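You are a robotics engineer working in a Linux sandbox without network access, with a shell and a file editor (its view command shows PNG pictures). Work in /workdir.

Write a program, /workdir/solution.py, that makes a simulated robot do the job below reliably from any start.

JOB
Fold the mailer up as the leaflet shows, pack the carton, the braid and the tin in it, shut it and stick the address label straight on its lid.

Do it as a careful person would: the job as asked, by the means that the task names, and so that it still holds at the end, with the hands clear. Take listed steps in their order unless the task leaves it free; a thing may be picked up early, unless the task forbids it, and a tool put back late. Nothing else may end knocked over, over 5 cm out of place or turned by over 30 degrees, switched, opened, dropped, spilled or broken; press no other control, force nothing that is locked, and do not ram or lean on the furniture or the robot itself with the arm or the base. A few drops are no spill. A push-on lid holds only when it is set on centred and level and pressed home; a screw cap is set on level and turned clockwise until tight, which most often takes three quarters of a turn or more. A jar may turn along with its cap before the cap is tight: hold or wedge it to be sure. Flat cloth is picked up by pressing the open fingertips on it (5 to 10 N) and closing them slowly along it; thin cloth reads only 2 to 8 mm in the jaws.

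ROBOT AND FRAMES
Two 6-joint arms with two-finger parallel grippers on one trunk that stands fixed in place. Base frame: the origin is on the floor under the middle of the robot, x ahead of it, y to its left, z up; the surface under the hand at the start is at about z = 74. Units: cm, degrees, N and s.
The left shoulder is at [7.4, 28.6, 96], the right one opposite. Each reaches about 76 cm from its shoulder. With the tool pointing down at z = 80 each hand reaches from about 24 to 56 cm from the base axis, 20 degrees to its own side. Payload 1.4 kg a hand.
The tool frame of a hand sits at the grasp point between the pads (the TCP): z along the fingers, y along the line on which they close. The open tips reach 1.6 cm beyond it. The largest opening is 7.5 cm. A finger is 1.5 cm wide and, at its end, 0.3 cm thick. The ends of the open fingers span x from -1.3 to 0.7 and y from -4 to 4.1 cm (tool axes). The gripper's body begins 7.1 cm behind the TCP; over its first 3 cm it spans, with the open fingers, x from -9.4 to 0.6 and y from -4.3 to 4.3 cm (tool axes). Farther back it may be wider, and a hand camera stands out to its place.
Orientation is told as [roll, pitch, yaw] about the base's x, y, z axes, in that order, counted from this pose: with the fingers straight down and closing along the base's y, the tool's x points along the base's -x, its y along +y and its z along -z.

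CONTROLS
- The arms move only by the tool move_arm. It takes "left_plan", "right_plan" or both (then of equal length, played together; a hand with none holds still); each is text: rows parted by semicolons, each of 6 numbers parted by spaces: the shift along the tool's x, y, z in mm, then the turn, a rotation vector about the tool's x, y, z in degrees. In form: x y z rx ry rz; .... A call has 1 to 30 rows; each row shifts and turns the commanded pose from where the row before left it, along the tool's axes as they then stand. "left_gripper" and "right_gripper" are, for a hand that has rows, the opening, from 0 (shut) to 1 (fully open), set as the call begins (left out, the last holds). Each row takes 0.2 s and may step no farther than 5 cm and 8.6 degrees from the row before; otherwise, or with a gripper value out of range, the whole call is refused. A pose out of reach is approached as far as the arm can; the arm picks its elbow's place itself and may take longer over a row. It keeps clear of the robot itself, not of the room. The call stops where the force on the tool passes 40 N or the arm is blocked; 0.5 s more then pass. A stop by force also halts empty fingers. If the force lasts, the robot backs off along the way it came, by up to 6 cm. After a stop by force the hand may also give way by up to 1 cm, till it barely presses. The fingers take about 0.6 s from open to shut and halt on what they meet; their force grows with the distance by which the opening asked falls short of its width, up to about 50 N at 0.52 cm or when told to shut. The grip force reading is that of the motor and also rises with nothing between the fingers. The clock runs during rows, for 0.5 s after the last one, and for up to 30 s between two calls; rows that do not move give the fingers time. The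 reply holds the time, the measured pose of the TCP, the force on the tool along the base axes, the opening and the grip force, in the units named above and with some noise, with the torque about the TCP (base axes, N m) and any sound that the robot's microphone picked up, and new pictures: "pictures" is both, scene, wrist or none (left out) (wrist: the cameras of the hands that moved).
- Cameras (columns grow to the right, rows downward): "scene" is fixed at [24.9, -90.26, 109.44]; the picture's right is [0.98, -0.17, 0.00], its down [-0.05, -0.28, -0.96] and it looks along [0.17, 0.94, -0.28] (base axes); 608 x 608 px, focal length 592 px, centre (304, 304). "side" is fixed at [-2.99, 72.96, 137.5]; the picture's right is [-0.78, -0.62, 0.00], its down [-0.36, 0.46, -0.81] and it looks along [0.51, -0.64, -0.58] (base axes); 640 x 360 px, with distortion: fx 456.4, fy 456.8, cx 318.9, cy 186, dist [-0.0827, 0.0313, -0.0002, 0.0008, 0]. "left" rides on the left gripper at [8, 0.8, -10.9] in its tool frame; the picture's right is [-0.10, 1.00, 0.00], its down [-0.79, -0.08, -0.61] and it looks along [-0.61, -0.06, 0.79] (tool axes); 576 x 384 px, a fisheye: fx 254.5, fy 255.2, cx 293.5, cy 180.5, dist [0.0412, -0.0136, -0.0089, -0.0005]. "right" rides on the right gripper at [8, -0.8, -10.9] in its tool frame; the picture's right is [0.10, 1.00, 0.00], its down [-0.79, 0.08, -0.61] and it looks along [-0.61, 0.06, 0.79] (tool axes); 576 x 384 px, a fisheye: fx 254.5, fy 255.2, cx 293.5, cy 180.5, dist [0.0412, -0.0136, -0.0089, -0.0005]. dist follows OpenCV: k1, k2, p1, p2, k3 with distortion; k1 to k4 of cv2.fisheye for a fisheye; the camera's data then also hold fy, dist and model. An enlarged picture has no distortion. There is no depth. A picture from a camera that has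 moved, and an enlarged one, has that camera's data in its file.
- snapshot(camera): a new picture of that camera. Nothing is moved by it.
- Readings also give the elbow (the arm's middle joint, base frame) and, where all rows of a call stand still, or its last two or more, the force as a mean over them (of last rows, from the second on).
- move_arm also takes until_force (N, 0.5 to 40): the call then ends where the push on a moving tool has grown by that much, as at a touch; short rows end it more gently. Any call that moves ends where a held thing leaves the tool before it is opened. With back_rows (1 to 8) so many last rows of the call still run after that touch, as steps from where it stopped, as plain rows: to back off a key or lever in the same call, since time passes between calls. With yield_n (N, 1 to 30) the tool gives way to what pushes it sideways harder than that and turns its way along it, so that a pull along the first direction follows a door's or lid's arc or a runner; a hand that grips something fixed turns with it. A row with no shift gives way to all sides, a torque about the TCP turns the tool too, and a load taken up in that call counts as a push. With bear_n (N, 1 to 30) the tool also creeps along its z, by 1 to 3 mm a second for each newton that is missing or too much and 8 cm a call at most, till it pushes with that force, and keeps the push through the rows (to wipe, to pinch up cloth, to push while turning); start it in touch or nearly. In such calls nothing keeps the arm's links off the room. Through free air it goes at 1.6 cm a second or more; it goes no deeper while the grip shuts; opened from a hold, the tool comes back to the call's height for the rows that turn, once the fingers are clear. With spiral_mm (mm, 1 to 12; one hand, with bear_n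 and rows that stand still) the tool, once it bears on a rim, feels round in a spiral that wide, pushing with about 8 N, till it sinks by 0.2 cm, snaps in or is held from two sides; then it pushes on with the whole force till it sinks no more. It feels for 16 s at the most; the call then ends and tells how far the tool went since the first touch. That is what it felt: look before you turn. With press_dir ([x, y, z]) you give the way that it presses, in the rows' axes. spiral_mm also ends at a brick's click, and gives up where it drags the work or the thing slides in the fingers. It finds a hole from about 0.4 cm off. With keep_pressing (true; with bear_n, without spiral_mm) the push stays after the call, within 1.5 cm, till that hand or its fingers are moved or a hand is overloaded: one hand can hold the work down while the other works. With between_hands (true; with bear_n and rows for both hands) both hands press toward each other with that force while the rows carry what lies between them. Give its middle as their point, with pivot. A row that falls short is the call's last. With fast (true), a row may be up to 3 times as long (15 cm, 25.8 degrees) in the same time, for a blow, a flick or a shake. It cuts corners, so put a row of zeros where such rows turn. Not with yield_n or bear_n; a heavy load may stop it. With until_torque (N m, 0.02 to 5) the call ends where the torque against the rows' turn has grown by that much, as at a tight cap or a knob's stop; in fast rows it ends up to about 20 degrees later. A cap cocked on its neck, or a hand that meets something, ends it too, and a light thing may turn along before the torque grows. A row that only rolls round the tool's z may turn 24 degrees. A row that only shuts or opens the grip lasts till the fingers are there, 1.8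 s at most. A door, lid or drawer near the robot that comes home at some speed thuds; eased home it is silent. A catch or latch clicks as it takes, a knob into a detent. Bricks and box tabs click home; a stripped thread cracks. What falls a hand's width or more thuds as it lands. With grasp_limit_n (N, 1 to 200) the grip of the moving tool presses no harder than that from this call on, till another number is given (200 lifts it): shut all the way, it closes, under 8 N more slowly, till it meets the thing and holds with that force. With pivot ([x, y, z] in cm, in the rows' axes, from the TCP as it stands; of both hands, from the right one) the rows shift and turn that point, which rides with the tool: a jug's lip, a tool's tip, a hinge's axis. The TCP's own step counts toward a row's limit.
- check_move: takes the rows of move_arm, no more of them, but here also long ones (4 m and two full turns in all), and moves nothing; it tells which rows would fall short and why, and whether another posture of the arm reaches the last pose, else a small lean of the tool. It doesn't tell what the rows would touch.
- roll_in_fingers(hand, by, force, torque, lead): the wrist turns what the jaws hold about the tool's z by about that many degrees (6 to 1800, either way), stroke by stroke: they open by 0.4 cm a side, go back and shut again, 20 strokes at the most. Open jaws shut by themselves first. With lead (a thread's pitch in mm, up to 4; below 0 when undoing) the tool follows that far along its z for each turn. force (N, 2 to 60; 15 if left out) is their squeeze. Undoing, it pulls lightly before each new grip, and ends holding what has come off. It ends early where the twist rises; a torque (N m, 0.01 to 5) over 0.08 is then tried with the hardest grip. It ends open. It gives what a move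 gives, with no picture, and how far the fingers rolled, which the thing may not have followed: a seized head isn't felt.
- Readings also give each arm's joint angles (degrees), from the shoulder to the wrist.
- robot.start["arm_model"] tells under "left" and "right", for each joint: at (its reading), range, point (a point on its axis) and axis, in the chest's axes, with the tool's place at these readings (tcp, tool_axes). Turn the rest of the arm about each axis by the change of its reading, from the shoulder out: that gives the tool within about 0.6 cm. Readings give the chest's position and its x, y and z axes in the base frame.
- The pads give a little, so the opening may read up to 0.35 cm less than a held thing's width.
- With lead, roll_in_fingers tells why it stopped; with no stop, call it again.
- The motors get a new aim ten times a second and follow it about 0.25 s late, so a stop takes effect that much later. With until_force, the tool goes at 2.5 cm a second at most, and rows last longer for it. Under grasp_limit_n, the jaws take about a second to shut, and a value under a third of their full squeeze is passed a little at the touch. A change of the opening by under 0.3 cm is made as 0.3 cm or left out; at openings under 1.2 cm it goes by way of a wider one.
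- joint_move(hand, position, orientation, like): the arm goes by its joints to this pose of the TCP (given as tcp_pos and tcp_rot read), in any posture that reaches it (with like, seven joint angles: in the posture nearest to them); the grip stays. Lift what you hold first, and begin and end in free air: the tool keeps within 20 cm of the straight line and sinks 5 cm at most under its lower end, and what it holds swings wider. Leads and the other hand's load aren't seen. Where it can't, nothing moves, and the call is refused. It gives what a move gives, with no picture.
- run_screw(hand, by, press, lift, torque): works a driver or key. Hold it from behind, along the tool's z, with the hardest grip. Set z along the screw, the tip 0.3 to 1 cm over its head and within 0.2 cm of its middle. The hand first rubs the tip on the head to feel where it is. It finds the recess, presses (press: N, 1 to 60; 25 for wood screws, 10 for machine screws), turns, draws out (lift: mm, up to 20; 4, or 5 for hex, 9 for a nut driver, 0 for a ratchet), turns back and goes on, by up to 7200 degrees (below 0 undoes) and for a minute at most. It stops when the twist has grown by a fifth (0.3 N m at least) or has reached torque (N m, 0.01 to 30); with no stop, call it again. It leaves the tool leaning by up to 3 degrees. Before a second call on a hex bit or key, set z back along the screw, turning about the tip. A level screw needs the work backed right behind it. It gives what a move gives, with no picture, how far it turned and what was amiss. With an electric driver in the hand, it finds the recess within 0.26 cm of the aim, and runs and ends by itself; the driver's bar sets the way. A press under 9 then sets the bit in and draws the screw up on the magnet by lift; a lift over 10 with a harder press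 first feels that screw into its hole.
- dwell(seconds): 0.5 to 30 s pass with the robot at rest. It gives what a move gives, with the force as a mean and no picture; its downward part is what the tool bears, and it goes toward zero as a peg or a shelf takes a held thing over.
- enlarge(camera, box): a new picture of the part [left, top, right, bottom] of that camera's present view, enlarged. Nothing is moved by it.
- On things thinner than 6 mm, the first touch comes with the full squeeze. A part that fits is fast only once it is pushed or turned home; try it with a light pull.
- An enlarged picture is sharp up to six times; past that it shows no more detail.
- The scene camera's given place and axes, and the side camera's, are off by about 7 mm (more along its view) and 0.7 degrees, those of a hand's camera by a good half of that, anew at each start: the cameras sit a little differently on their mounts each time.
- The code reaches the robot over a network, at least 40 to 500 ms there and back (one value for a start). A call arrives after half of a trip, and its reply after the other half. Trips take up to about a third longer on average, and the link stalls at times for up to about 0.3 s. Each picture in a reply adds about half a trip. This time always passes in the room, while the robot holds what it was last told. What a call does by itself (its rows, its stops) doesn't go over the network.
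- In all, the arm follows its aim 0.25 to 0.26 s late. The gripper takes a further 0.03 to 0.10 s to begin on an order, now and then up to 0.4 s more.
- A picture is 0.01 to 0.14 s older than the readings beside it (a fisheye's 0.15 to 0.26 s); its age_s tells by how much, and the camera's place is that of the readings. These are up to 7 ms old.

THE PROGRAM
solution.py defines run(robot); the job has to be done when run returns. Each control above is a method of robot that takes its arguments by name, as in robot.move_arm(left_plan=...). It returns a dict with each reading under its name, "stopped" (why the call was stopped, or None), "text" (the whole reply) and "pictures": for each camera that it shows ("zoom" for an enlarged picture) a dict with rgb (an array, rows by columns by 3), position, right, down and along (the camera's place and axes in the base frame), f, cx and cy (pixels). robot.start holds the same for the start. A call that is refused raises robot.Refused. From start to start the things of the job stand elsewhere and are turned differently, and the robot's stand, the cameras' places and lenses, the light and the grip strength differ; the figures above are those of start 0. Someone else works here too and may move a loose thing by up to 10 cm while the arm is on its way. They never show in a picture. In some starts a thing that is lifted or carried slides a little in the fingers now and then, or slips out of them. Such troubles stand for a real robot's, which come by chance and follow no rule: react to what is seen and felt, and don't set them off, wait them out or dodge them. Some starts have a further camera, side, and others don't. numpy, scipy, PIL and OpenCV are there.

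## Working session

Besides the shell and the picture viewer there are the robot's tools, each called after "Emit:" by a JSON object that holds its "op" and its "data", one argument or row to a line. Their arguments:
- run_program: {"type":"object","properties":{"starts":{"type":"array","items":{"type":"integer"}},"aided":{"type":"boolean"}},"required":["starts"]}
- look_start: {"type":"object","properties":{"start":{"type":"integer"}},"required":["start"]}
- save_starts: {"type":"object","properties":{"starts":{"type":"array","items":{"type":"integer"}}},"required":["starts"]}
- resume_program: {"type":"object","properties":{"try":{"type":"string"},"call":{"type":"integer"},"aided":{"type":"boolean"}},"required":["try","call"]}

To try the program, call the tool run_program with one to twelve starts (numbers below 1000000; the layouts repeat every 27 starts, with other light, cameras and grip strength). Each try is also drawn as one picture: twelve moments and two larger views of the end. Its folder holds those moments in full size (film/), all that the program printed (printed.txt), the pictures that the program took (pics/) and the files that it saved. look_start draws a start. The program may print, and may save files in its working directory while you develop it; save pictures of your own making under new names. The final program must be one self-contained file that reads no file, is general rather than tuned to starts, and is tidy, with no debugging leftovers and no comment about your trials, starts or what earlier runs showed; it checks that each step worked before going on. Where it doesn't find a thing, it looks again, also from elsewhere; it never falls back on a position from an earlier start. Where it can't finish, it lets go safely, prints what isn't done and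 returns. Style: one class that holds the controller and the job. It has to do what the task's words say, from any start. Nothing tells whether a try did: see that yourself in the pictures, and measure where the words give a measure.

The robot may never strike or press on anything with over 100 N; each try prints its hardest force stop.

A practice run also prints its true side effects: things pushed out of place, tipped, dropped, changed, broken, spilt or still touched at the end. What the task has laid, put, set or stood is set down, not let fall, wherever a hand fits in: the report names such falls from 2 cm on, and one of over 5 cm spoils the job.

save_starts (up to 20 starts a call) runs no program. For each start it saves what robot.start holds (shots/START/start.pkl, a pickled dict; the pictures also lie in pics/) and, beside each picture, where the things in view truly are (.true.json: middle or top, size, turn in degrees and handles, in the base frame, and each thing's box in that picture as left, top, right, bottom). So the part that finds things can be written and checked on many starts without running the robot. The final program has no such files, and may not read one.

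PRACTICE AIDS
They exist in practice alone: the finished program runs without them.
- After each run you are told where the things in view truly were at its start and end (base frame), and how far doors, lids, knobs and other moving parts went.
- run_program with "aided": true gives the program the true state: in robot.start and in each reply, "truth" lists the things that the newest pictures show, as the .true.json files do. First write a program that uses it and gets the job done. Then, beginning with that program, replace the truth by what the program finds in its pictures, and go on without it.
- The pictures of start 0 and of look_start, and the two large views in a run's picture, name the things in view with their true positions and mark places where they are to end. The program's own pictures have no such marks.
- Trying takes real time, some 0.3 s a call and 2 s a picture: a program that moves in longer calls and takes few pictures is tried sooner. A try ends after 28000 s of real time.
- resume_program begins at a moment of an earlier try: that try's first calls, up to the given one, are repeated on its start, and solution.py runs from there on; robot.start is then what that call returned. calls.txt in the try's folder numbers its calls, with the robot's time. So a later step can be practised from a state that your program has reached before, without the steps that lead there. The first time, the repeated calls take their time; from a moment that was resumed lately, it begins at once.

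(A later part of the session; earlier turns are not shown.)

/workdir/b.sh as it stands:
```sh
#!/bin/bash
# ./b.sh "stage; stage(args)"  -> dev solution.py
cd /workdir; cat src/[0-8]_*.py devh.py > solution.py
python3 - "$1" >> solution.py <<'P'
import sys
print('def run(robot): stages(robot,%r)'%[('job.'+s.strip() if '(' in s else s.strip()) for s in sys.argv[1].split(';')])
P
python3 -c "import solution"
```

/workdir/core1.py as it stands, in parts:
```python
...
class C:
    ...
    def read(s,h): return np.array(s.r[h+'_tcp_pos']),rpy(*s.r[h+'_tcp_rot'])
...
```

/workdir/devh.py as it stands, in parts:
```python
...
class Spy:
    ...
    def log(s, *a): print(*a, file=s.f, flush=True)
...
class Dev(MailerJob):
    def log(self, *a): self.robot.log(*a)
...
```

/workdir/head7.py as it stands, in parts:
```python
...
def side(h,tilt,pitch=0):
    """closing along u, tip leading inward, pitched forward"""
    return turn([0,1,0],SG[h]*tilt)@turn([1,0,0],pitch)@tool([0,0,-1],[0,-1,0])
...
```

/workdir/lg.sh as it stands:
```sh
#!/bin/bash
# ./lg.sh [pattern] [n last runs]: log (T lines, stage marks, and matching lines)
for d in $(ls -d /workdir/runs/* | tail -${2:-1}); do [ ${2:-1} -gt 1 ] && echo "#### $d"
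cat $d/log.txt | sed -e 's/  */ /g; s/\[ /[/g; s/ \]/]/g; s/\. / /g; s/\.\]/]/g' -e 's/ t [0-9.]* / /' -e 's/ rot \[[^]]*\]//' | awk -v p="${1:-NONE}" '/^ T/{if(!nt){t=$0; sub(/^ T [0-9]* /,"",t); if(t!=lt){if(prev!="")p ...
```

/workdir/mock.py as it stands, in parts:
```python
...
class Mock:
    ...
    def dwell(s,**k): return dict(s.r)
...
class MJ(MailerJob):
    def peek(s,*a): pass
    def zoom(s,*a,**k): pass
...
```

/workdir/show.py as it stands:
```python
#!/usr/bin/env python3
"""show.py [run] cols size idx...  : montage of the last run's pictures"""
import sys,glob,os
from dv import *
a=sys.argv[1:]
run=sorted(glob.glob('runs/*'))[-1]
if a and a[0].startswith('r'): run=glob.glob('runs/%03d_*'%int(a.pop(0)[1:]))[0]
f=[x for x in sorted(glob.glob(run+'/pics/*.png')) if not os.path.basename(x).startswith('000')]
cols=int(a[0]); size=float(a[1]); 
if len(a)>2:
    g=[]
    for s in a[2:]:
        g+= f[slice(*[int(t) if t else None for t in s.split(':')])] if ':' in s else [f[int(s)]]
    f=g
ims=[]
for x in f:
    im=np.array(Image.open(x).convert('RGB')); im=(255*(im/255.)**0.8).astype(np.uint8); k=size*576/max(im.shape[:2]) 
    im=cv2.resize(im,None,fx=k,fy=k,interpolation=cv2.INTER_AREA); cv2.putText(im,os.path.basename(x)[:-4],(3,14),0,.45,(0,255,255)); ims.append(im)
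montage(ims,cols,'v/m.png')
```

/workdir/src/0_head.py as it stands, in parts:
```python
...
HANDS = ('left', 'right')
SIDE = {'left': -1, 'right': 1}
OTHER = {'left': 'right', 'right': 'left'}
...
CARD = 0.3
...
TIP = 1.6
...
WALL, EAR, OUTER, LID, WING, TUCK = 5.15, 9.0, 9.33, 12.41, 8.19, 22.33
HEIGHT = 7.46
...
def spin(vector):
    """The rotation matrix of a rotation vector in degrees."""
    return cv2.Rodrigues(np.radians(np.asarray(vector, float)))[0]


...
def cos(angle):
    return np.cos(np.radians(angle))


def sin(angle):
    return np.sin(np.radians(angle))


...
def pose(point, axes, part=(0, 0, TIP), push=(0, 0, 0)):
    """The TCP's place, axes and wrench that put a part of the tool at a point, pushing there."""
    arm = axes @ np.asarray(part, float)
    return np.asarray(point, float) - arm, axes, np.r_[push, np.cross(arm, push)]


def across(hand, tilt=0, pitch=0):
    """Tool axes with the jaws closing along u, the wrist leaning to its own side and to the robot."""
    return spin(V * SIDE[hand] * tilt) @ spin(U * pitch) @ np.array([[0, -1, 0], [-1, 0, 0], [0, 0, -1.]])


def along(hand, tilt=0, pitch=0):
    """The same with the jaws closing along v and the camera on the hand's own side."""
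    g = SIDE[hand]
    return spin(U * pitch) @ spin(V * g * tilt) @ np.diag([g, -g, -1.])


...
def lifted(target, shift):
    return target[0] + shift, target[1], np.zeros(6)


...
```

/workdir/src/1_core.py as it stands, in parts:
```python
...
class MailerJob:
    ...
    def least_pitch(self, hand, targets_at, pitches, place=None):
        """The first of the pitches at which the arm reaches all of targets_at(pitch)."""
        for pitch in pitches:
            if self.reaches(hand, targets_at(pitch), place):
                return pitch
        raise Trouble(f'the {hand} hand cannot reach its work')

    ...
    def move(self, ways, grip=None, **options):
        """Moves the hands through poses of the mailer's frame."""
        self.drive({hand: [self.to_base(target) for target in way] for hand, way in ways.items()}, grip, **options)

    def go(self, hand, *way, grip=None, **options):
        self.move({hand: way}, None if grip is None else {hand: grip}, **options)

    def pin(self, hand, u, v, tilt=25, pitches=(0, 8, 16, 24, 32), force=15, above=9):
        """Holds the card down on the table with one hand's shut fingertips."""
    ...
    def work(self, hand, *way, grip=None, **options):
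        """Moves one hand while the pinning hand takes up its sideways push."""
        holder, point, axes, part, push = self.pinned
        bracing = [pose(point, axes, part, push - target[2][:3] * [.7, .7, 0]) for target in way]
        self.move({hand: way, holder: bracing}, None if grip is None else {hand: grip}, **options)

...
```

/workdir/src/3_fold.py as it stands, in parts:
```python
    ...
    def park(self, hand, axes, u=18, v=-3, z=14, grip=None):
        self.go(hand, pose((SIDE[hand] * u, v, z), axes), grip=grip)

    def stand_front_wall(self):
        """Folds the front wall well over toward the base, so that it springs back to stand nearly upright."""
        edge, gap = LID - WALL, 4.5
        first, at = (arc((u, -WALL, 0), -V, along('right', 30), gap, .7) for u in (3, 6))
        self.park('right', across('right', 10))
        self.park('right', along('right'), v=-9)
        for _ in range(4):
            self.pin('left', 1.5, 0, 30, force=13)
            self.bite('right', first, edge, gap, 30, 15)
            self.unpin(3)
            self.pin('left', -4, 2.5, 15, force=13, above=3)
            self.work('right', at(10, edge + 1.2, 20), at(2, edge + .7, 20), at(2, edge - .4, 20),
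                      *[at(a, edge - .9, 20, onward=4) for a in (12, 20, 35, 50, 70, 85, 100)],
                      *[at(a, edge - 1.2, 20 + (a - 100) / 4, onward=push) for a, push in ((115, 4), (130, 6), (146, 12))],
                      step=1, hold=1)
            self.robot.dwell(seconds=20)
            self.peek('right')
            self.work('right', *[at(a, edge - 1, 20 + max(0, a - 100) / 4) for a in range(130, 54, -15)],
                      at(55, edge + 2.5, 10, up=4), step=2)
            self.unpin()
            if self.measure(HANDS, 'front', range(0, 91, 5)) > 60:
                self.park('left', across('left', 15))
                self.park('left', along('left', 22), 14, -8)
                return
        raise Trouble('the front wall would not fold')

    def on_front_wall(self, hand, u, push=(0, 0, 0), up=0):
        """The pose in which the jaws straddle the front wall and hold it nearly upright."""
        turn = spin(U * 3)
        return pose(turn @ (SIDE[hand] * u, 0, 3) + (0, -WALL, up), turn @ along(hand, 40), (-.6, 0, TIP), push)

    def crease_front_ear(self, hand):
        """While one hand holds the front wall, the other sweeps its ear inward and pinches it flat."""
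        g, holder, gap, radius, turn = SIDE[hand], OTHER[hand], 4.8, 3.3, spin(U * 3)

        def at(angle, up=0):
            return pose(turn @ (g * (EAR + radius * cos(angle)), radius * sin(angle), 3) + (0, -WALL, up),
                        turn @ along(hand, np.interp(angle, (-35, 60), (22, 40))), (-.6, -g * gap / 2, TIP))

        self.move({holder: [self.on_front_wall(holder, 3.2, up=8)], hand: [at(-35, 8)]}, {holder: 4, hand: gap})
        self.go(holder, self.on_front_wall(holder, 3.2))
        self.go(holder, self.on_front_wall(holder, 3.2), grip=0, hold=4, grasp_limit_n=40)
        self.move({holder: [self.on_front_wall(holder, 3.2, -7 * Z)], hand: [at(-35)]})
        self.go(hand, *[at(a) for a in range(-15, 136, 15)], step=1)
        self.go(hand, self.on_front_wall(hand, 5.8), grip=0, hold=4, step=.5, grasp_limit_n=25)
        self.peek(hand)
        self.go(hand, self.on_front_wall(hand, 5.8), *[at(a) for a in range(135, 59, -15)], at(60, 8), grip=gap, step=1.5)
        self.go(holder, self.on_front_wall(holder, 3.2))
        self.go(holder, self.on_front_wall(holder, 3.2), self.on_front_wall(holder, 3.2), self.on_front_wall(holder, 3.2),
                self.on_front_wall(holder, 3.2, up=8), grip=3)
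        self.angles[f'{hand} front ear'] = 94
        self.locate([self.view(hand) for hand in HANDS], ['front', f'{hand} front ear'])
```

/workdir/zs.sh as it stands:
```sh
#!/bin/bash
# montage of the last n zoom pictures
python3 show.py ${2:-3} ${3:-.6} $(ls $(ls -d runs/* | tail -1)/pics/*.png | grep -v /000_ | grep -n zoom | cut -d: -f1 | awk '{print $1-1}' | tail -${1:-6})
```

```bash
cd /workdir && export OMP_NUM_THREADS=1 OPENBLAS_NUM_THREADS=1 && python3 - <<'E'
s=open('src/3_fold.py').read()
s=s.replace("hand: [at(-35, 8)]}","hand: [lifted(at(-35, 8), -2 * V)]}").replace("hand: [at(-35)]})","hand: [lifted(at(-35), -2 * V)]}, step=1.5)").replace("range(-15, 136, 15)], step=1)","range(-30, 136, 15)], step=1)")
s=s.replace("(146, 12))","(145, 10))")
s+='''
    def raise_back_wall(self):
        """The left hand lifts the back wall by its ear and stays there, holding the box down."""
        def at(angle, onward=0, down=0, back=0):
            turn, axes = spin(U * angle), across('left', 0, np.interp(angle, (0, 60), (first, 40)))
            return pose(turn @ (-EAR, 4.3, 2.8) + (0, WALL, CARD / 2) - back * axes[:, 2], axes, (0, 0, 0),
                        turn @ Z * onward - down * Z)

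        first = 8
        self.park('right', along('right'), 14, -4, 17)
        self.park('left', along('left'), 14, -4, 17)
        self.move({hand: [pose((SIDE[hand] * 14, -2, 17), across(hand))] for hand in HANDS})
        self.pin('right', 2, 1.8, 12, (34,), force=13, above=11)
        self.go('left', at(0, back=9), at(0, back=3), grip=3)
        self.go('left', at(0), step=1)
        self.go('left', at(0), grip=0, hold=4, grasp_limit_n=25)
        self.peek('left')
        self.work('left', *[at(a, 6) for a in range(5, 46, 10)], step=1)
        self.peek('left')
        self.work('left', *[at(a, 6) for a in (55, 65, 72)], step=1)
        self.peek('left')
        self.zoom()
        self.go('left', at(72, 6, 8))
        hand, point, axes, part, _ = self.pinned
        self.go(hand, pose(point + .2 * Z, axes, part), pose(point - 9 * axes[:, 2], axes, part), pose((14, -3, 14), axes, part))
        self.peek('left')
        self.go('left', at(80, 6, 8), at(88, 6, 8), step=1, hold=1)
        self.peek('left')
        self.zoom()
'''
open('src/3_fold.py','w').write(s)
E
./b.sh "look_around; square_up; crease_back_ear('right'); crease_back_ear('left'); stand_front_wall; crease_front_ear('left'); crease_front_ear('right'); raise_back_wall" && python3 mock.py "-square_up; -stand_front_wall; crease_front_ear('left'); crease_front_ear('right'); raise_back_wall" "[2,7,21]"
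```

```text
2 [ 37.  10. -90.] [crease_front_ear('left] feeder:1.5(lcam@6) t=135
7 [ 37.    1.5 -90. ] [raise_back_wall] hands:0.4(motor-motor@11) t=133
21 [ 36.2   7.5 -90. ] [raise_back_wall] hands:1.2(motor-motor@11) t=134
```

Emit:
{"op": "resume_program", "data": {
  "try": "050_start2",
  "call": 89,
  "aided": true
}}

```text
start 2: the program ran to its end; ended at 291 s after 47 calls; force stops 0; side effects: parcel left back ear is still touched; picture: runs/051_start2/film.png
truly, at the start (base frame, cm): mailer middle [39.3, 2.9, 74.1], turned -25.0 degrees; carton middle [33.9, -24.0, 75.2], turned -113.0 degrees; mailer inside top [39.5, 3.2, 74.3], turned -25.0 degrees; braid middle [41.3, -27.5, 75.2], turned -120.0 degrees; tin middle [48.8, -31.1, 75.2], turned -108.0 degrees; address label middle [38.7, 43.0, 81.5], turned -68.0 degrees; mailer left outer wall middle [27.6, 8.4, 74.1], turned to -0.0 degrees (shut 90.0, open 0.0); mailer left wall top middle [24.0, 10.2, 74.1], turned to 0.0 degrees (shut 90.0, open 0.0); mailer left inner wall middle [20.4, 11.8, 74.1], turned to 0.0 degrees (shut 90.0, open 0.0); mailer left front ear middle [25.4, -0.1, 74.1], turned to -0.0 degrees (shut 90.0, open 0.0); mailer left back ear middle [32.8, 15.5, 74.1], turned to 0.0 degrees (shut 90.0, open 0.0); mailer front wall middle [35.5, -5.0, 74.1], turned to 0.0 degrees (shut 90.0, open 0.0); mailer back wall middle [43.1, 10.8, 74.1], turned to -0.0 degrees (shut 90.0, open 0.0); mailer left lid wing middle [36.9, 23.2, 74.1], turned to 0.0 degrees (shut 90.0, open 0.0); mailer lid middle [46.8, 18.6, 74.1], turned to -0.0 degrees (shut 90.0, open 0.0); order tray middle [41.3, -27.5, 74.6], turned -116.0 degrees
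truly, at the end (base frame, cm): mailer middle [31.9, 10.1, 74.2], turned -88.0 degrees; carton middle [33.9, -24.0, 75.2], turned -113.0 degrees; mailer inside top [32.3, 10.1, 74.3], turned -88.0 degrees; braid middle [41.3, -27.5, 75.2], turned -120.0 degrees; tin middle [48.8, -31.1, 75.2], turned -108.0 degrees; address label middle [38.7, 43.0, 81.5], turned -68.0 degrees; mailer left back ear middle [38.8, 19.3, 77.8], turned to 89.6 degrees (shut 90.0, open 0.0); mailer left lid wing middle [47.5, 21.4, 79.9], turned to 0.2 degrees (shut 90.0, open 0.0); mailer left outer wall middle [31.5, 23.1, 74.2], turned to 0.0 degrees (shut 90.0, open 0.0); mailer back wall middle [40.3, 10.3, 75.9], turned to 28.0 degrees (shut 90.0, open 0.0); mailer left front ear middle [28.5, 19.7, 77.8], turned to 72.1 degrees (shut 90.0, open 0.0); mailer left wall top middle [31.4, 27.1, 74.2], turned to 0.0 degrees (shut 90.0, open 0.0); mailer lid middle [47.9, 10.6, 79.9], turned to -0.2 degrees (shut 90.0, open 0.0); mailer right front ear middle [29.1, 0.9, 77.8], turned to 88.5 degrees (shut 90.0, open 0.0); mailer left inner wall middle [31.3, 31.0, 74.2], turned to -0.0 degrees (shut 90.0, open 0.0); mailer right back ear middle [39.3, 1.4, 77.8], turned to 93.0 degrees (shut 90.0, open 0.0)
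truly, parts that move: mailer left outer wall turns from 90 (shut) to 0 (open) degrees: -0 at the start, -0 to 0.2 on the way, 0 at the end; mailer left wall top turns from 90 (shut) to 0 (open) degrees: 0 at the start, 0 to 0 on the way, 0 at the end; mailer left inner wall turns from 90 (shut) to 0 (open) degrees: 0 at the start, 0 to 0 on the way, -0 at the end; mailer left front ear turns from 90 (shut) to 0 (open) degrees: -0 at the start, -38.6 to 172 on the way, 72.1 at the end; mailer left back ear turns from 90 (shut) to 0 (open) degrees: 0 at the start, 0 to 93.8 on the way, 89.6 at the end; mailer front wall turns from 90 (shut) to 0 (open) degrees: 0 at the start, 0 to 149.7 on the way, 86.7 at the end; mailer back wall turns from 90 (shut) to 0 (open) degrees: -0 at the start, -0 to 39.2 on the way, 28 at the end; mailer left lid wing turns from 90 (shut) to 0 (open) degrees: 0 at the start, 0 to 0.2 on the way, 0.2 at the end
```

```bash
cd /workdir && ./lg.sh | cut -c1-170 | tail -50; ./zs.sh 3 3 .7
```

```text
== job.crease_front_ear('left') from call 89 real 0
95 l aim [-6.26 -5.29 2.61] err [-0.22 0.58 -0.08] F [-2 -2 1] g 1.25 
 T 96 fw=86 lbe=94 lfe=172 rbe=93 rfe=-20 [[36.0, 10.0, 74.2], -90.0, 0]
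99 r aim [3.66 -5.29 10.61] err [-0 0.36 -0.26] F [-0 -1 -4] g 3.02 
 T 100 fw=86 lbe=94 lfe=90 rbe=93 rfe=-20 [[35.9, 10.0, 74.2], -90.0, 0]
== loc 0.94 [36.53 10.59 -89.14] {'front': 87, 'left front ear': 93}
== job.crease_front_ear('right') from call 102 real 45
108 r aim [6.26 -5.29 2.61] err [0.15 0.33 0.08] F [4 -2 1] g 1.68 
 T 109 fw=86 lbe=94 lfe=72 rbe=93 rfe=169 [[36.1, 10.1, 74.2], -89.0, 0]
112 l aim [-3.66 -5.29 10.61] err [-0.06 -0.02 -0.09] F [-1 4 1] g 3.02 
 T 113 fw=87 lbe=94 lfe=72 rbe=93 rfe=88 [[36.2, 10.0, 74.2], -89.0, 0]
== loc 0.96 [36.79 10.38 -88.43] {'front': 87, 'right front ear': 93}
== raise_back_wall from call 115 real 89
123 l aim [-9 9.67 1.37] err [0.02 -0.02 0.01] F [0 0 0] g 0.23 
 T 124 fw=87 lbe=90 lfe=72 rbe=93 rfe=88 [[36.2, 10.0, 74.1], -89.0, 0]
125 r aim [2.08 2.38 0.58] err [-0.14 -0.23 -0.33] F [5 -9 27] g 0.0 
 T 126 bw=28 fw=87 lbe=90 lfe=72 rbe=93 rfe=88 row=1 [[35.8, 10.3, 74.3], -86.0, 1]
127 r aim [2.08 2.38 0.58] err [-0.23 -0.46 -0.35] F [0 -8 22] g 0.0 
 T 128 bw=38 fw=87 lbe=90 lfe=72 rbe=93 rfe=88 [[35.2, 10.4, 74.1], -83.0, 0]
131 r aim [14.08 -2.42 14.38] err [-0.2 0.31 0.24] F [-2 3 0] g 0.0 
 T 132 bw=35 fw=87 lbe=90 lfe=72 rfe=88 [[33.6, 10.3, 74.1], -87.0, 0]
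133 l aim [-9 3.53 3.32] err [-0.13 -0.11 -0.36] F [-0 6 12] g 0.23 
 T 134 bw=28 lbe=90 lfe=72 rbe=93 rfe=88 [[31.9, 10.1, 74.2], -88.0, 0]
== end at call 136 real 155
```

View /workdir/v/m.png

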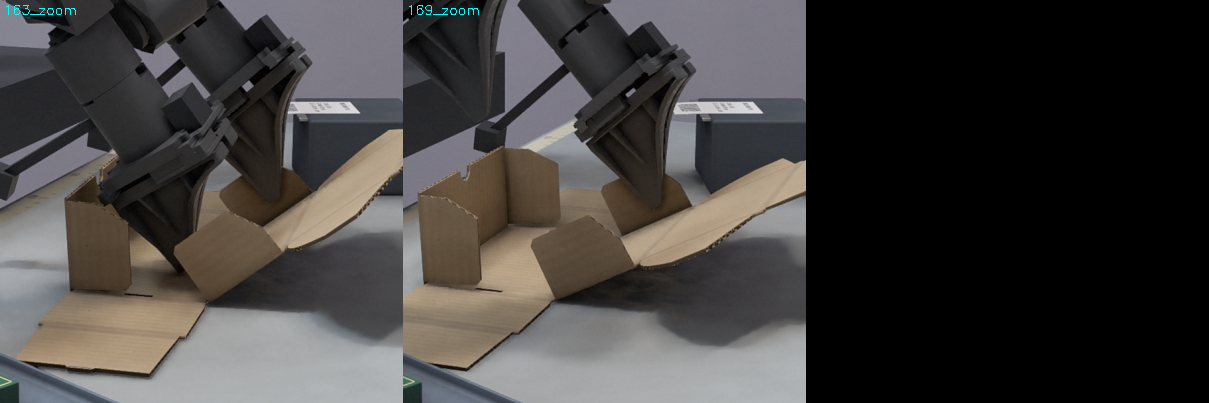

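```bash
cd /workdir && cat > lr.sh <<'E'
#!/bin/bash
# ./lr.sh from to : raw log lines of these calls
d=$(ls -d /workdir/runs/* | tail -1)
awk -v a=$1 -v b=$2 '{n=($1=="T")?$2:$1} n+0>=a && n+0<=b' $d/log.txt | sed -e 's/  */ /g; s/\[ /[/g; s/ \]/]/g; s/\. / /g; s/\.\]/]/g' -e 's/ t [0-9.]* / /' | grep -E "${3:-.}" | cut -c1-190
E
chmod +x lr.sh; ./lr.sh 119 133; grep -A22 "== bhome" runs/04[3-5]*/log.txt | sed -e 's/  */ /g' | cut -c1-200 | head -24
```

```text
119 r aim [2.08 2.38 1.68] err [-0.35 0.03 0.08] rot [-0 0.2 0.2] F [-2 1 0] g 0.0 
120 r aim [2.08 2.38 0.58] err [0.27 -0.22 -0.51] rot [-0.1 -0.2 0.2] F [3 -4 25] g 0.0 
121 l aim [-9 9.26 4.34] err [0.08 0.04 0] rot [0.1 -0.4 -0.2] F [-1 -3 2] g 3.02 
122 l aim [-9 9.67 1.37] err [0.05 -0.06 0.19] rot [0.1 -0.4 -0.1] F [1 0 2] g 3.02 
123 l aim [-9 9.67 1.37] err [0.02 -0.02 0.01] rot [0.2 -0.3 -0.1] F [0 0 0] g 0.23 
 T 124 fw=87 lbe=90 lfe=72 rbe=93 rfe=88 [[36.2, 10.0, 74.1], -89.0, 0]
125 l aim [-9 7.06 3.81] err [-0.37 0.36 -0.16] rot [0.5 0.1 1.5] F [-1 11 -11] g 0.26 
125 r aim [2.08 2.38 0.58] err [-0.14 -0.23 -0.33] rot [-0.3 0.2 0.4] F [5 -9 27] g 0.0 
 T 126 bw=28 fw=87 lbe=90 lfe=72 rbe=93 rfe=88 row=1 [[35.8, 10.3, 74.3], -86.0, 1]
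127 l aim [-9 4.84 3.88] err [-0.69 0.67 -0.02] rot [2.1 -0 3.4] F [-2 11 -5] g 0.26 
127 r aim [2.08 2.38 0.58] err [-0.23 -0.46 -0.35] rot [-1 0.9 0.7] F [0 -8 22] g 0.0 
 T 128 bw=38 fw=87 lbe=90 lfe=72 rbe=93 rfe=88 [[35.2, 10.4, 74.1], -83.0, 0]
 T 129 bw=38 fw=87 lbe=90 lfe=72 rbe=93 rfe=88 [[35.2, 10.4, 74.1], -83.0, 0]
130 l aim [-9 4.84 3.88] err [-0.8 0.38 -0.22] rot [2 0.4 3.7] F [-2 7 6] g 0.26 
131 r aim [14.08 -2.42 14.38] err [-0.2 0.31 0.24] rot [0.6 -0 -0.6] F [-2 3 0] g 0.0 
 T 132 bw=35 fw=87 lbe=90 lfe=72 rfe=88 [[33.6, 10.3, 74.1], -87.0, 0]
133 l aim [-9 3.53 3.32] err [-0.13 -0.11 -0.36] rot [0.6 -0.3 0.3] F [-0 6 12] g 0.23 
runs/043_start7/log.txt:== bhome from call 183
runs/043_start7/log.txt-184 r t 322.2 aim [1.35 0.57 2.95] err [0.21 0.11 0.39] rot [0.4 0. 0.3] F [2. 0. 2.] g 0.0 
runs/043_start7/log.txt-185 r t 324.9 aim [1.35 0.57 1.85] err [ 1.02 -0.68 -1.15] rot [-0.2 -1.5 0.2] F [ 3. -4. 34.] g 0.0 
runs/043_start7/log.txt- T bw=13.1 fw=89.1 lbe=90.1 lfe=86.9 rbe=89.9 rfe=89.5 riw=99.1 row=89.7 rwt=80.2 [[38.0, 3.1, 74.1], -89.0, 0]
runs/043_start7/log.txt-187 l t 326.6 aim [-9. 7.74 10.78] err [-0.13 -0.06 0.18] rot [-0. -0.2 -0.1] F [-4. -7. 0.] g 3.02 
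runs/043_start7/log.txt-188 l t 327.8 aim [-9. 8.71 3.85] err [ 0.24 -0.02 0.09] rot [-0.1 -0.2 0.2] F [-2. -3. 1.] g 3.02 
runs/043_start7/log.txt-189 l t 330.7 aim [-9. 8.71 3.85] err [-0.03 -0.08 -0.1 ] rot [-0.1 0.6 0.2] F [0. 3. 0.] g 0.25 
runs/043_start7/log.txt-190 l t 333.3 aim [-9. 6.21 5.17] err [ 0.06 0.24 -0.07] rot [ 0.9 -0.2 0.2] F [-1. 6. -9.] g 0.25 
runs/043_start7/log.txt-190 r t 333.3 aim [1.35 0.57 1.85] err [ 1.09 -0.33 -1.03] rot [ 0.3 -1.1 -0.1] F [ 2. -8. 28.] g 0.0 
runs/043_start7/log.txt- T bw=38.4 fw=89.0 lbe=89.6 rbe=89.9 rfe=89.5 riw=99.1 row=89.7 rwt=80.3 [[38.0, 3.2, 74.1], -88.0, 0]
runs/043_start7/log.txt-192 l t 335.7 aim [-9. 3.82 5.1 ] err [-0.21 0.55 0.2 ] rot [ 2.1 -0.4 1.7] F [-2. 13. -4.] g 0.25 
runs/043_start7/log.txt-192 r t 335.7 aim [1.35 0.57 1.85] err [ 0.92 -0.46 -0.93] rot [-0.3 -0.5 -0. ] F [ 1. -10. 29.] g 0.0 
runs/043_start7/log.txt- T bw=51.2 fw=89.0 lbe=89.0 lfe=86.9 rbe=89.9 rfe=89.5 riw=99.1 row=89.7 [[37.6, 3.3, 74.1], -86.0, 0]
runs/043_start7/log.txt-194 l t 337.0 aim [-9. 2.35 4.45] err [-0.42 1.33 0.64] rot [ 4.5 -0.7 2.6] F [-3. 15. 0.] g 0.25 
runs/043_start7/log.txt-194 r t 337.0 aim [1.35 0.57 1.85] err [ 0.76 -0.51 -0.9 ] rot [-0.4 -0.2 0.3] F [ 3. -12. 32.] g 0.0 
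runs/043_start7/log.txt- T bw=51.3 fw=89.0 lbe=88.4 lfe=86.9 rbe=89.9 rfe=89.5 riw=99.1 row=89.7 [[37.4, 3.3, 74.1], -84.0, 0]
runs/043_start7/log.txt-196 l t 338.4 aim [-9. 2.35 4.45] err [-0.59 0.67 0.37] rot [ 3.9 -0.3 2.8] F [-4. 15. 6.] g 0.25 
runs/043_start7/log.txt-196 r t 338.4 aim [1.35 0.57 1.85] err [ 0.69 -0.15 -0.57] rot [ 0.1 0.3 -0. ] F [ 1. -14. 28.] g 0.0 
runs/043_start7/log.txt- T bw=51.2 fw=88.9 lbe=88.0 lfe=86.9 rbe=89.9 rfe=89.5 riw=99.1 row=89.7 [[37.2, 3.3, 74.1], -83.0, 0]
runs/043_start7/log.txt- T bw=51.2 fw=88.9 lbe=88.0 lfe=86.9 rbe=89.9 rfe=89.5 riw=99.1 row=89.7 [[37.2, 3.3, 74.1], -83.0, 0]
runs/043_start7/log.txt-199 l t 340.2 aim [-9. 2.35 4.45] err [-0.5 1.32 0.85] rot [ 4.1 -0.5 3.5] F [-3. 3. -1.] g 0.25 
runs/043_start7/log.txt-199 r t 340.2 aim [1.35 0.57 1.85] err [ 0.85 -0.86 -1.08] rot [-0.5 -0.2 0.6] F [ 0. -3. 32.] g 0.0 
runs/043_start7/log.txt-200 l t 342.0 aim [-9. 2.35 4.45] err [-0.22 0.2 0.16] rot [ 0.9 -0.2 0.7] F [-0. 1. -0.] g 2.94 
```

```bash
cd /workdir && export OMP_NUM_THREADS=1 OPENBLAS_NUM_THREADS=1
python3 - <<'E'
s=open('src/3_fold.py').read()
a=s.index("    def raise_back_wall(")
s=s[:a]
s=s.replace("self.on_front_wall(holder, 3.2, up=8)","self.on_front_wall(holder, 3.2, up=8)")
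s=s.replace('''    def on_front_wall(self, hand, u, push=(0, 0, 0), up=0):''','''    def on_front_wall(self, hand, u, z, push=(0, 0, 0)):''').replace("return pose(turn @ (SIDE[hand] * u, 0, 3) + (0, -WALL, up),","return pose(turn @ (SIDE[hand] * u, 0, z) - WALL * V,")
s=s.replace("self.on_front_wall(holder, 3.2, up=8)","self.on_front_wall(holder, 3, 11)").replace("self.on_front_wall(holder, 3.2, -7 * Z)","self.on_front_wall(holder, 3, 4.5, -7 * Z)").replace("self.on_front_wall(holder, 3.2)","hold").replace("self.on_front_wall(hand, 5.8)","pinch")
s=s.replace("        self.move({holder: [self.on_front_wall(holder, 3, 11)]","        hold, pinch = self.on_front_wall(holder, 3, 4.5), self.on_front_wall(hand, 5.8, 3)\n        self.move({holder: [self.on_front_wall(holder, 3, 11)]")
s=s.replace("grasp_limit_n=25)\n        self.peek(hand)\n","grasp_limit_n=25)\n        self.robot.dwell(seconds=4)\n")
s=s.replace("""        self.go(holder, hold, hold, hold,
                self.on_front_wall(holder, 3, 11), grip=3)""","""        self.go(holder, hold, hold, hold, self.on_front_wall(holder, 3, 11), grip=3)""")
s+='''    def on_back_ear(self, hand, angle, pitch, down=0, back=0):
        """The pose in which the jaws straddle a back ear while the back wall stands at this angle."""
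        axes = across(hand, 0, pitch)
        return pose(spin(U * angle) @ (SIDE[hand] * EAR, 4.6, 2.8) + (0, WALL, CARD / 2) - back * axes[:, 2], axes,
                    (0, 0, 0), -down * Z)

    def raise_back_wall(self):
        """Turns the back wall upright by its ears, hand over hand; the left hand then keeps it there."""
        self.move({hand: [pose((SIDE[hand] * 14, -4, 16), along(hand)), pose((SIDE[hand] * 13, 0, 15), across(hand, 0, 10))]
                   for hand in HANDS})
        angle, before = 0, None
        for hand, until in (('left', 36), ('right', 72), ('left', 89)):
            first = self.least_pitch(hand, lambda p: [self.on_back_ear(hand, angle, p, back=b) for b in (0, 6)],
                                     range(45 - until + angle, 46, 3))
            self.go(hand, *[self.on_back_ear(hand, angle, first, back=b) for b in (7, 3)], grip=3)
            self.go(hand, self.on_back_ear(hand, angle, first), step=1)
            self.go(hand, self.on_back_ear(hand, angle, first), grip=0, hold=4, grasp_limit_n=200)
            if before:
                self.go(OTHER[hand], before(), before(), before(), before(back=7), grip=3)
            self.go(hand, *[self.on_back_ear(hand, a, first + a - angle, 3) for a in np.linspace(angle, until, 5)], step=1)
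            self.peek(hand)
            before = lambda back=0, state=(hand, until, first + until - angle): self.on_back_ear(*state, back=back)
            angle = until
        self.holding = 'left', before()
        self.hold(9)
        self.peek('left')
        self.zoom()

    def held(self, down, roll=0):
        """The holding hand's pose when it presses the box down or rolls it up on its own side."""
        hand, (tcp, axes, _) = self.holding
        edge, turn = SIDE[hand] * OUTER * U, spin(V * SIDE[hand] * roll)
        return edge + turn @ (tcp - edge), turn @ axes, np.r_[-down * Z, 0, 0, 0]

    def hold(self, down, roll=0):
        self.go(self.holding[0], self.held(down, roll), step=1)

    def roll_side(self, hand):
        """Lifts a side strip, rolls it over the ears and presses it down until its tab clicks."""
        g, holder, v, pitch, gap = SIDE[hand], OTHER[hand], -1.2, 28, 5.3

        def at(u, z, tilt, gap=gap):
            return pose((g * u, v, z), across(hand, tilt, pitch), (0, g * (gap / 2 + .1), TIP))

        def round_(z, angle, radius, *rest):
            return at(OUTER + radius * cos(angle), z + radius * sin(angle), *rest)

        self.move({hand: [at(20, 13, 25, 0), at(26, 8, 40, 0)], holder: [self.held(3), self.held(2, 8)]}, {hand: 0})
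        self.go(hand, at(26, 2.4, 45, 0), at(22.4, 2.4, 45, 0), step=1.5)
        self.peek(hand)
        self.move({hand: [round_(0, 14, 13, 45, 0)], holder: [self.held(3), self.held(9)]}, step=1)
        self.go(hand, *[round_(0, a, 13, 45, 0) for a in (22, 33, 45)], step=1.5)
        self.peek(hand)
        self.go(hand, round_(0, 50, 12.8, 40), grip=gap, step=1)
        self.go(hand, round_(0, 65, 12.5, 38), round_(0, 80, 11.5, 35), round_(0, 87, 10.5, 35), step=1.5)
        self.peek(hand)
        self.go(hand, round_(HEIGHT, 100, 3.1, 35), round_(HEIGHT, 120, 3.3, 32), round_(HEIGHT, 140, 3.7, 27), step=1)
        self.peek(hand)
        self.go(hand, round_(HEIGHT, 160, 4.2, 20), round_(HEIGHT, 180, 4.7, 13), at(4.5, 5.5, 5), at(4.5, 3, 0), step=1)
        self.peek(hand)
        self.go(hand, at(6.8, 2, 0, 2.6), grip=2.6, hold=2, step=.7)
        self.go(hand, at(8.9, 2, 0, 0), grip=0, hold=8, grasp_limit_n=30)
        self.peek(hand)
        self.zoom((g * 6, 0, 5), 12)
        self.go(hand, at(8.9, 2, 0, 0), at(8.9, 2, 0, 0), at(8.9, 2, 0, 0),
                lifted(at(8.9, 2, 0, 0), -9 * across(hand, 0, pitch)[:, 2]), grip=3, step=2)
        self.peek(hand)
        top = [pose((g * 8.8, v, HEIGHT + .15 + up), along(hand, 0, 8), push=-down * Z)
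               for up, down in ((4, 0), (.8, 0), (0, 0), (0, 14))]
        self.go(hand, *top[:2], grip=0)
        self.go(hand, *top[2:], step=.4, hold=2)
        self.go(hand, top[2], top[0])
        self.peek(hand)
'''
open('src/3_fold.py','w').write(s)
E
echo "look_around; square_up; crease_back_ear('right'); crease_back_ear('left'); stand_front_wall; crease_front_ear('left'); crease_front_ear('right'); raise_back_wall; roll_side('right')" > stages.txt
./b.sh "$(cat stages.txt)" && python3 mock.py "-square_up; -stand_front_wall; crease_front_ear('left'); crease_front_ear('right'); raise_back_wall; roll_side('right')" "[2,7,21,5,14,22]"
```

```text
2 [ 37.  10. -90.] [crease_front_ear('left] feeder:1.5(lcam@6) [roll_side('right')] tray:0.5(rf2@1) hands:-0.3(motor-motor@12) t=168
7 [ 37.    1.5 -90. ] [roll_side('right')] tray:0.2(rf2@1) hands:0.7(motor-plate@11) t=166
21 [ 36.2   7.5 -90. ] [roll_side('right')] tray:0.3(rf2@1) hands:-0.1(motor-motor@12) t=166
5 [ 37.   3. -90.] [roll_side('right')] hands:0.6(motor-motor@12) t=168
14 [ 38.5   1.  -90. ] [roll_side('right')] hands:0.7(motor-plate@11) t=170
22 [ 37.   -6.5 -90. ] [roll_side('right')] hands:-0.0(motor-plate@11) t=168
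```

```bash
cd /workdir && export OMP_NUM_THREADS=1 OPENBLAS_NUM_THREADS=1 && sed -i 's/along(hand, 0, 8), push=-down/along(hand, 12, 8), push=-down/' src/3_fold.py && ./b.sh "$(cat stages.txt)" && python3 mock.py "-square_up; -stand_front_wall; -raise_back_wall; roll_side('right')" "[2,21,22]"
```

```text
2 [ 37.  10. -90.] [roll_side('right')] tray:0.5(rf2@1) t=135
21 [ 36.2   7.5 -90. ] [roll_side('right')] tray:0.3(rf2@1) hands:1.2(motor-motor@7) t=133
22 [ 37.   -6.5 -90. ] [roll_side('right')] hands:1.0(motor-plate@11) t=136
```

Emit:
{"op": "resume_program", "data": {
  "try": "050_start2",
  "call": 89,
  "aided": true
}}

```text
start 2: the program ran to its end; ended at 328 s after 63 calls; force stops 0; side effects: parcel left back ear is still touched; parcel right side is still touched; parcel right inner is still touched; picture: runs/052_start2/film.png
truly, at the start (base frame, cm): mailer middle [39.3, 2.9, 74.1], turned -25.0 degrees; carton middle [33.9, -24.0, 75.2], turned -113.0 degrees; mailer inside top [39.5, 3.2, 74.3], turned -25.0 degrees; braid middle [41.3, -27.5, 75.2], turned -120.0 degrees; tin middle [48.8, -31.1, 75.2], turned -108.0 degrees; address label middle [38.7, 43.0, 81.5], turned -68.0 degrees; mailer left outer wall middle [27.6, 8.4, 74.1], turned to -0.0 degrees (shut 90.0, open 0.0); mailer left wall top middle [24.0, 10.2, 74.1], turned to 0.0 degrees (shut 90.0, open 0.0); mailer left inner wall middle [20.4, 11.8, 74.1], turned to 0.0 degrees (shut 90.0, open 0.0); mailer left front ear middle [25.4, -0.1, 74.1], turned to -0.0 degrees (shut 90.0, open 0.0); mailer left back ear middle [32.8, 15.5, 74.1], turned to 0.0 degrees (shut 90.0, open 0.0); mailer front wall middle [35.5, -5.0, 74.1], turned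 to 0.0 degrees (shut 90.0, open 0.0); mailer back wall middle [43.1, 10.8, 74.1], turned to -0.0 degrees (shut 90.0, open 0.0); mailer left lid wing middle [36.9, 23.2, 74.1], turned to 0.0 degrees (shut 90.0, open 0.0); mailer lid middle [46.8, 18.6, 74.1], turned to -0.0 degrees (shut 90.0, open 0.0); order tray middle [41.3, -27.5, 74.6], turned -116.0 degrees
truly, at the end (base frame, cm): mailer middle [35.9, 11.1, 74.2], turned -94.0 degrees; carton middle [33.9, -24.0, 75.2], turned -113.0 degrees; braid middle [41.3, -27.5, 75.2], turned -120.0 degrees; tin middle [48.8, -31.1, 75.2], turned -108.0 degrees; address label middle [38.7, 43.0, 81.5], turned -68.0 degrees; mailer right inner wall middle [35.4, 3.5, 78.0], turned to 64.8 degrees (shut 90.0, open 0.0); mailer left back ear middle [39.6, 19.7, 77.9], turned to 94.1 degrees (shut 90.0, open 0.0); mailer right outer wall middle [35.3, 1.7, 77.8], turned to 89.2 degrees (shut 90.0, open 0.0); mailer right front ear middle [32.3, 2.3, 77.8], turned to 89.4 degrees (shut 90.0, open 0.0); mailer right wall top middle [35.3, 2.0, 81.4], turned to 97.7 degrees (shut 90.0, open 0.0); mailer right back ear middle [38.5, 1.9, 77.8], turned to 89.4 degrees (shut 90.0, open 0.0); mailer left front ear middle [33.4, 19.9, 77.8], turned to 100.2 degrees (shut 90.0, open 0.0); mailer left outer wall middle [36.8, 24.1, 74.2], turned to 0.5 degrees (shut 90.0, open 0.0); mailer left lid wing middle [42.6, 21.6, 86.4], turned to 0.1 degrees (shut 90.0, open 0.0); mailer back wall middle [41.3, 10.7, 77.9], turned to 85.8 degrees (shut 90.0, open 0.0); mailer front wall middle [30.6, 11.4, 77.8], turned to 86.4 degrees (shut 90.0, open 0.0)
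truly, parts that move: mailer left outer wall turns from 90 (shut) to 0 (open) degrees: -0 at the start, -0 to 7.4 on the way, 0.5 at the end; mailer left wall top turns from 90 (shut) to 0 (open) degrees: 0 at the start, 0 to 0 on the way, 0 at the end; mailer left inner wall turns from 90 (shut) to 0 (open) degrees: 0 at the start, 0 to 0 on the way, -0 at the end; mailer left front ear turns from 90 (shut) to 0 (open) degrees: -0 at the start, -20.1 to 172 on the way, 100.2 at the end; mailer left back ear turns from 90 (shut) to 0 (open) degrees: 0 at the start, 0 to 94.5 on the way, 94.1 at the end; mailer front wall turns from 90 (shut) to 0 (open) degrees: 0 at the start, 0 to 89.4 on the way, 86.4 at the end; mailer back wall turns from 90 (shut) to 0 (open) degrees: -0 at the start, -0 to 85.8 on the way, 85.8 at the end; mailer left lid wing turns from 90 (shut) to 0 (open) degrees: 0 at the start, 0 to 0.1 on the way, 0.1 at the end
```

```bash
cd /workdir && ./lg.sh | cut -c1-170 | tail -50; ./zs.sh 3 3 .7
```

```text
== job.crease_front_ear('left') from call 89 real 0
99 r aim [3.46 -5.71 10.6] err [-0.04 0.35 -0.22] F [0 0 -2] g 3.04 
 T 100 fw=86 lbe=94 lfe=100 rbe=93 rfe=-20 [[35.9, 10.0, 74.2], -90.0, 0]
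== loc 0.77 [36.5 10.66 -89.16] {'front': 86, 'left front ear': 105}
== job.crease_front_ear('right') from call 102 real 57
112 l aim [-3.46 -5.71 10.6] err [-0.06 0.04 -0.1] F [-1 0 -3] g 3.04 
 T 113 fw=87 lbe=94 lfe=100 rbe=93 rfe=100 [[36.1, 9.9, 74.2], -90.0, 0]
== loc 0.95 [36.72 10.39 -88.74] {'front': 86, 'right front ear': 99}
== raise_back_wall from call 115 real 112
120 l aim [-9 8.36 3.99] err [0.19 0.32 -0.02] F [1 3 8] g 0.2 
 T 121 bw=32 lbe=89 lfe=100 rbe=93 rfe=100 [[36.1, 9.9, 74.2], -89.0, 0]
126 r aim [9 5.04 4.26] err [-0.05 -0.22 -0.03] F [0 -2 10] g 0.2 
 T 127 bw=68 lbe=89 lfe=100 rbe=90 rfe=100 [[36.2, 9.9, 74.1], -90.0, 0]
132 l aim [-9 3.56 3.67] err [0.03 -0.01 0] F [-0 1 5] g 0.2 
 T 133 bw=84 lbe=88 lfe=100 rbe=90 rfe=100 [[36.3, 10.0, 74.2], -89.0, 0]
134 l aim [-9 3.56 3.67] err [-0.05 0.08 -0.2] F [-2 -7 17] g 0.2 
 T 135 bw=86 lbe=89 lfe=100 rbe=90 rfe=100 [[36.5, 10.1, 74.2], -89.0, 0]
== job.roll_side('right') from call 137 real 188
139 r aim [22.47 -1.2 2.33] err [0.13 -0.13 -0.16] F [1 -0 3] g 0.0 
 T 140 bw=85 fw=86 lbe=88 lfe=100 low=7 [[36.7, 10.3, 75.3], -89.0, 7]
142 r aim [18.59 -1.2 9.12] err [0.06 -0.17 -0.28] F [2 -0 -2] g 0.0 
 T 143 bw=86 fw=86 lbe=89 lfe=100 low=1 riw=9 row=34 rwt=10 [[36.7, 10.3, 74.3], -89.0, 1]
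145 r aim [12.13 -1.2 8.91] err [0.06 -0.07 -0.23] F [3 -4 0] g 5.25 
 T 146 bw=86 lbe=89 lfe=100 low=1 rfe=100 riw=4 row=82 rwt=5 [[36.7, 10.4, 74.2], -89.0, 0]
147 r aim [8.95 -1.2 8.59] err [0.47 -0.07 -0.25] F [7 -5 4] g 5.25 
 T 148 lbe=94 lfe=100 low=1 rbe=98 rfe=100 riw=10 row=91 rwt=24 [[35.8, 11.0, 74.2], -94.0, 0]
149 r aim [7.25 -1.2 3] err [-0.66 0.4 0.2] F [4 -2 3] g 5.25 
 T 150 fw=86 lbe=94 lfe=100 rbe=91 rfe=91 riw=47 row=89 rwt=97 [[35.8, 11.1, 74.1], -94.0, 0]
151 r aim [8.2 -1.2 2] err [-1.25 0.61 0.49] F [-1 0 0] g 2.61 stopped in row 4 (right hand): the held thing left the tool; 
ERR Trouble('a move was cut short: stopped in row 4 (right hand): the held thing left the tool; the commanded pose is now the measured one') roll_side:940 go:539 move:536
 T 152 bw=86 lbe=94 lfe=100 rbe=89 rfe=89 riw=65 row=89 rwt=98 [[35.9, 11.1, 74.2], -94.0, 0]
== end at call 152 real 239
```

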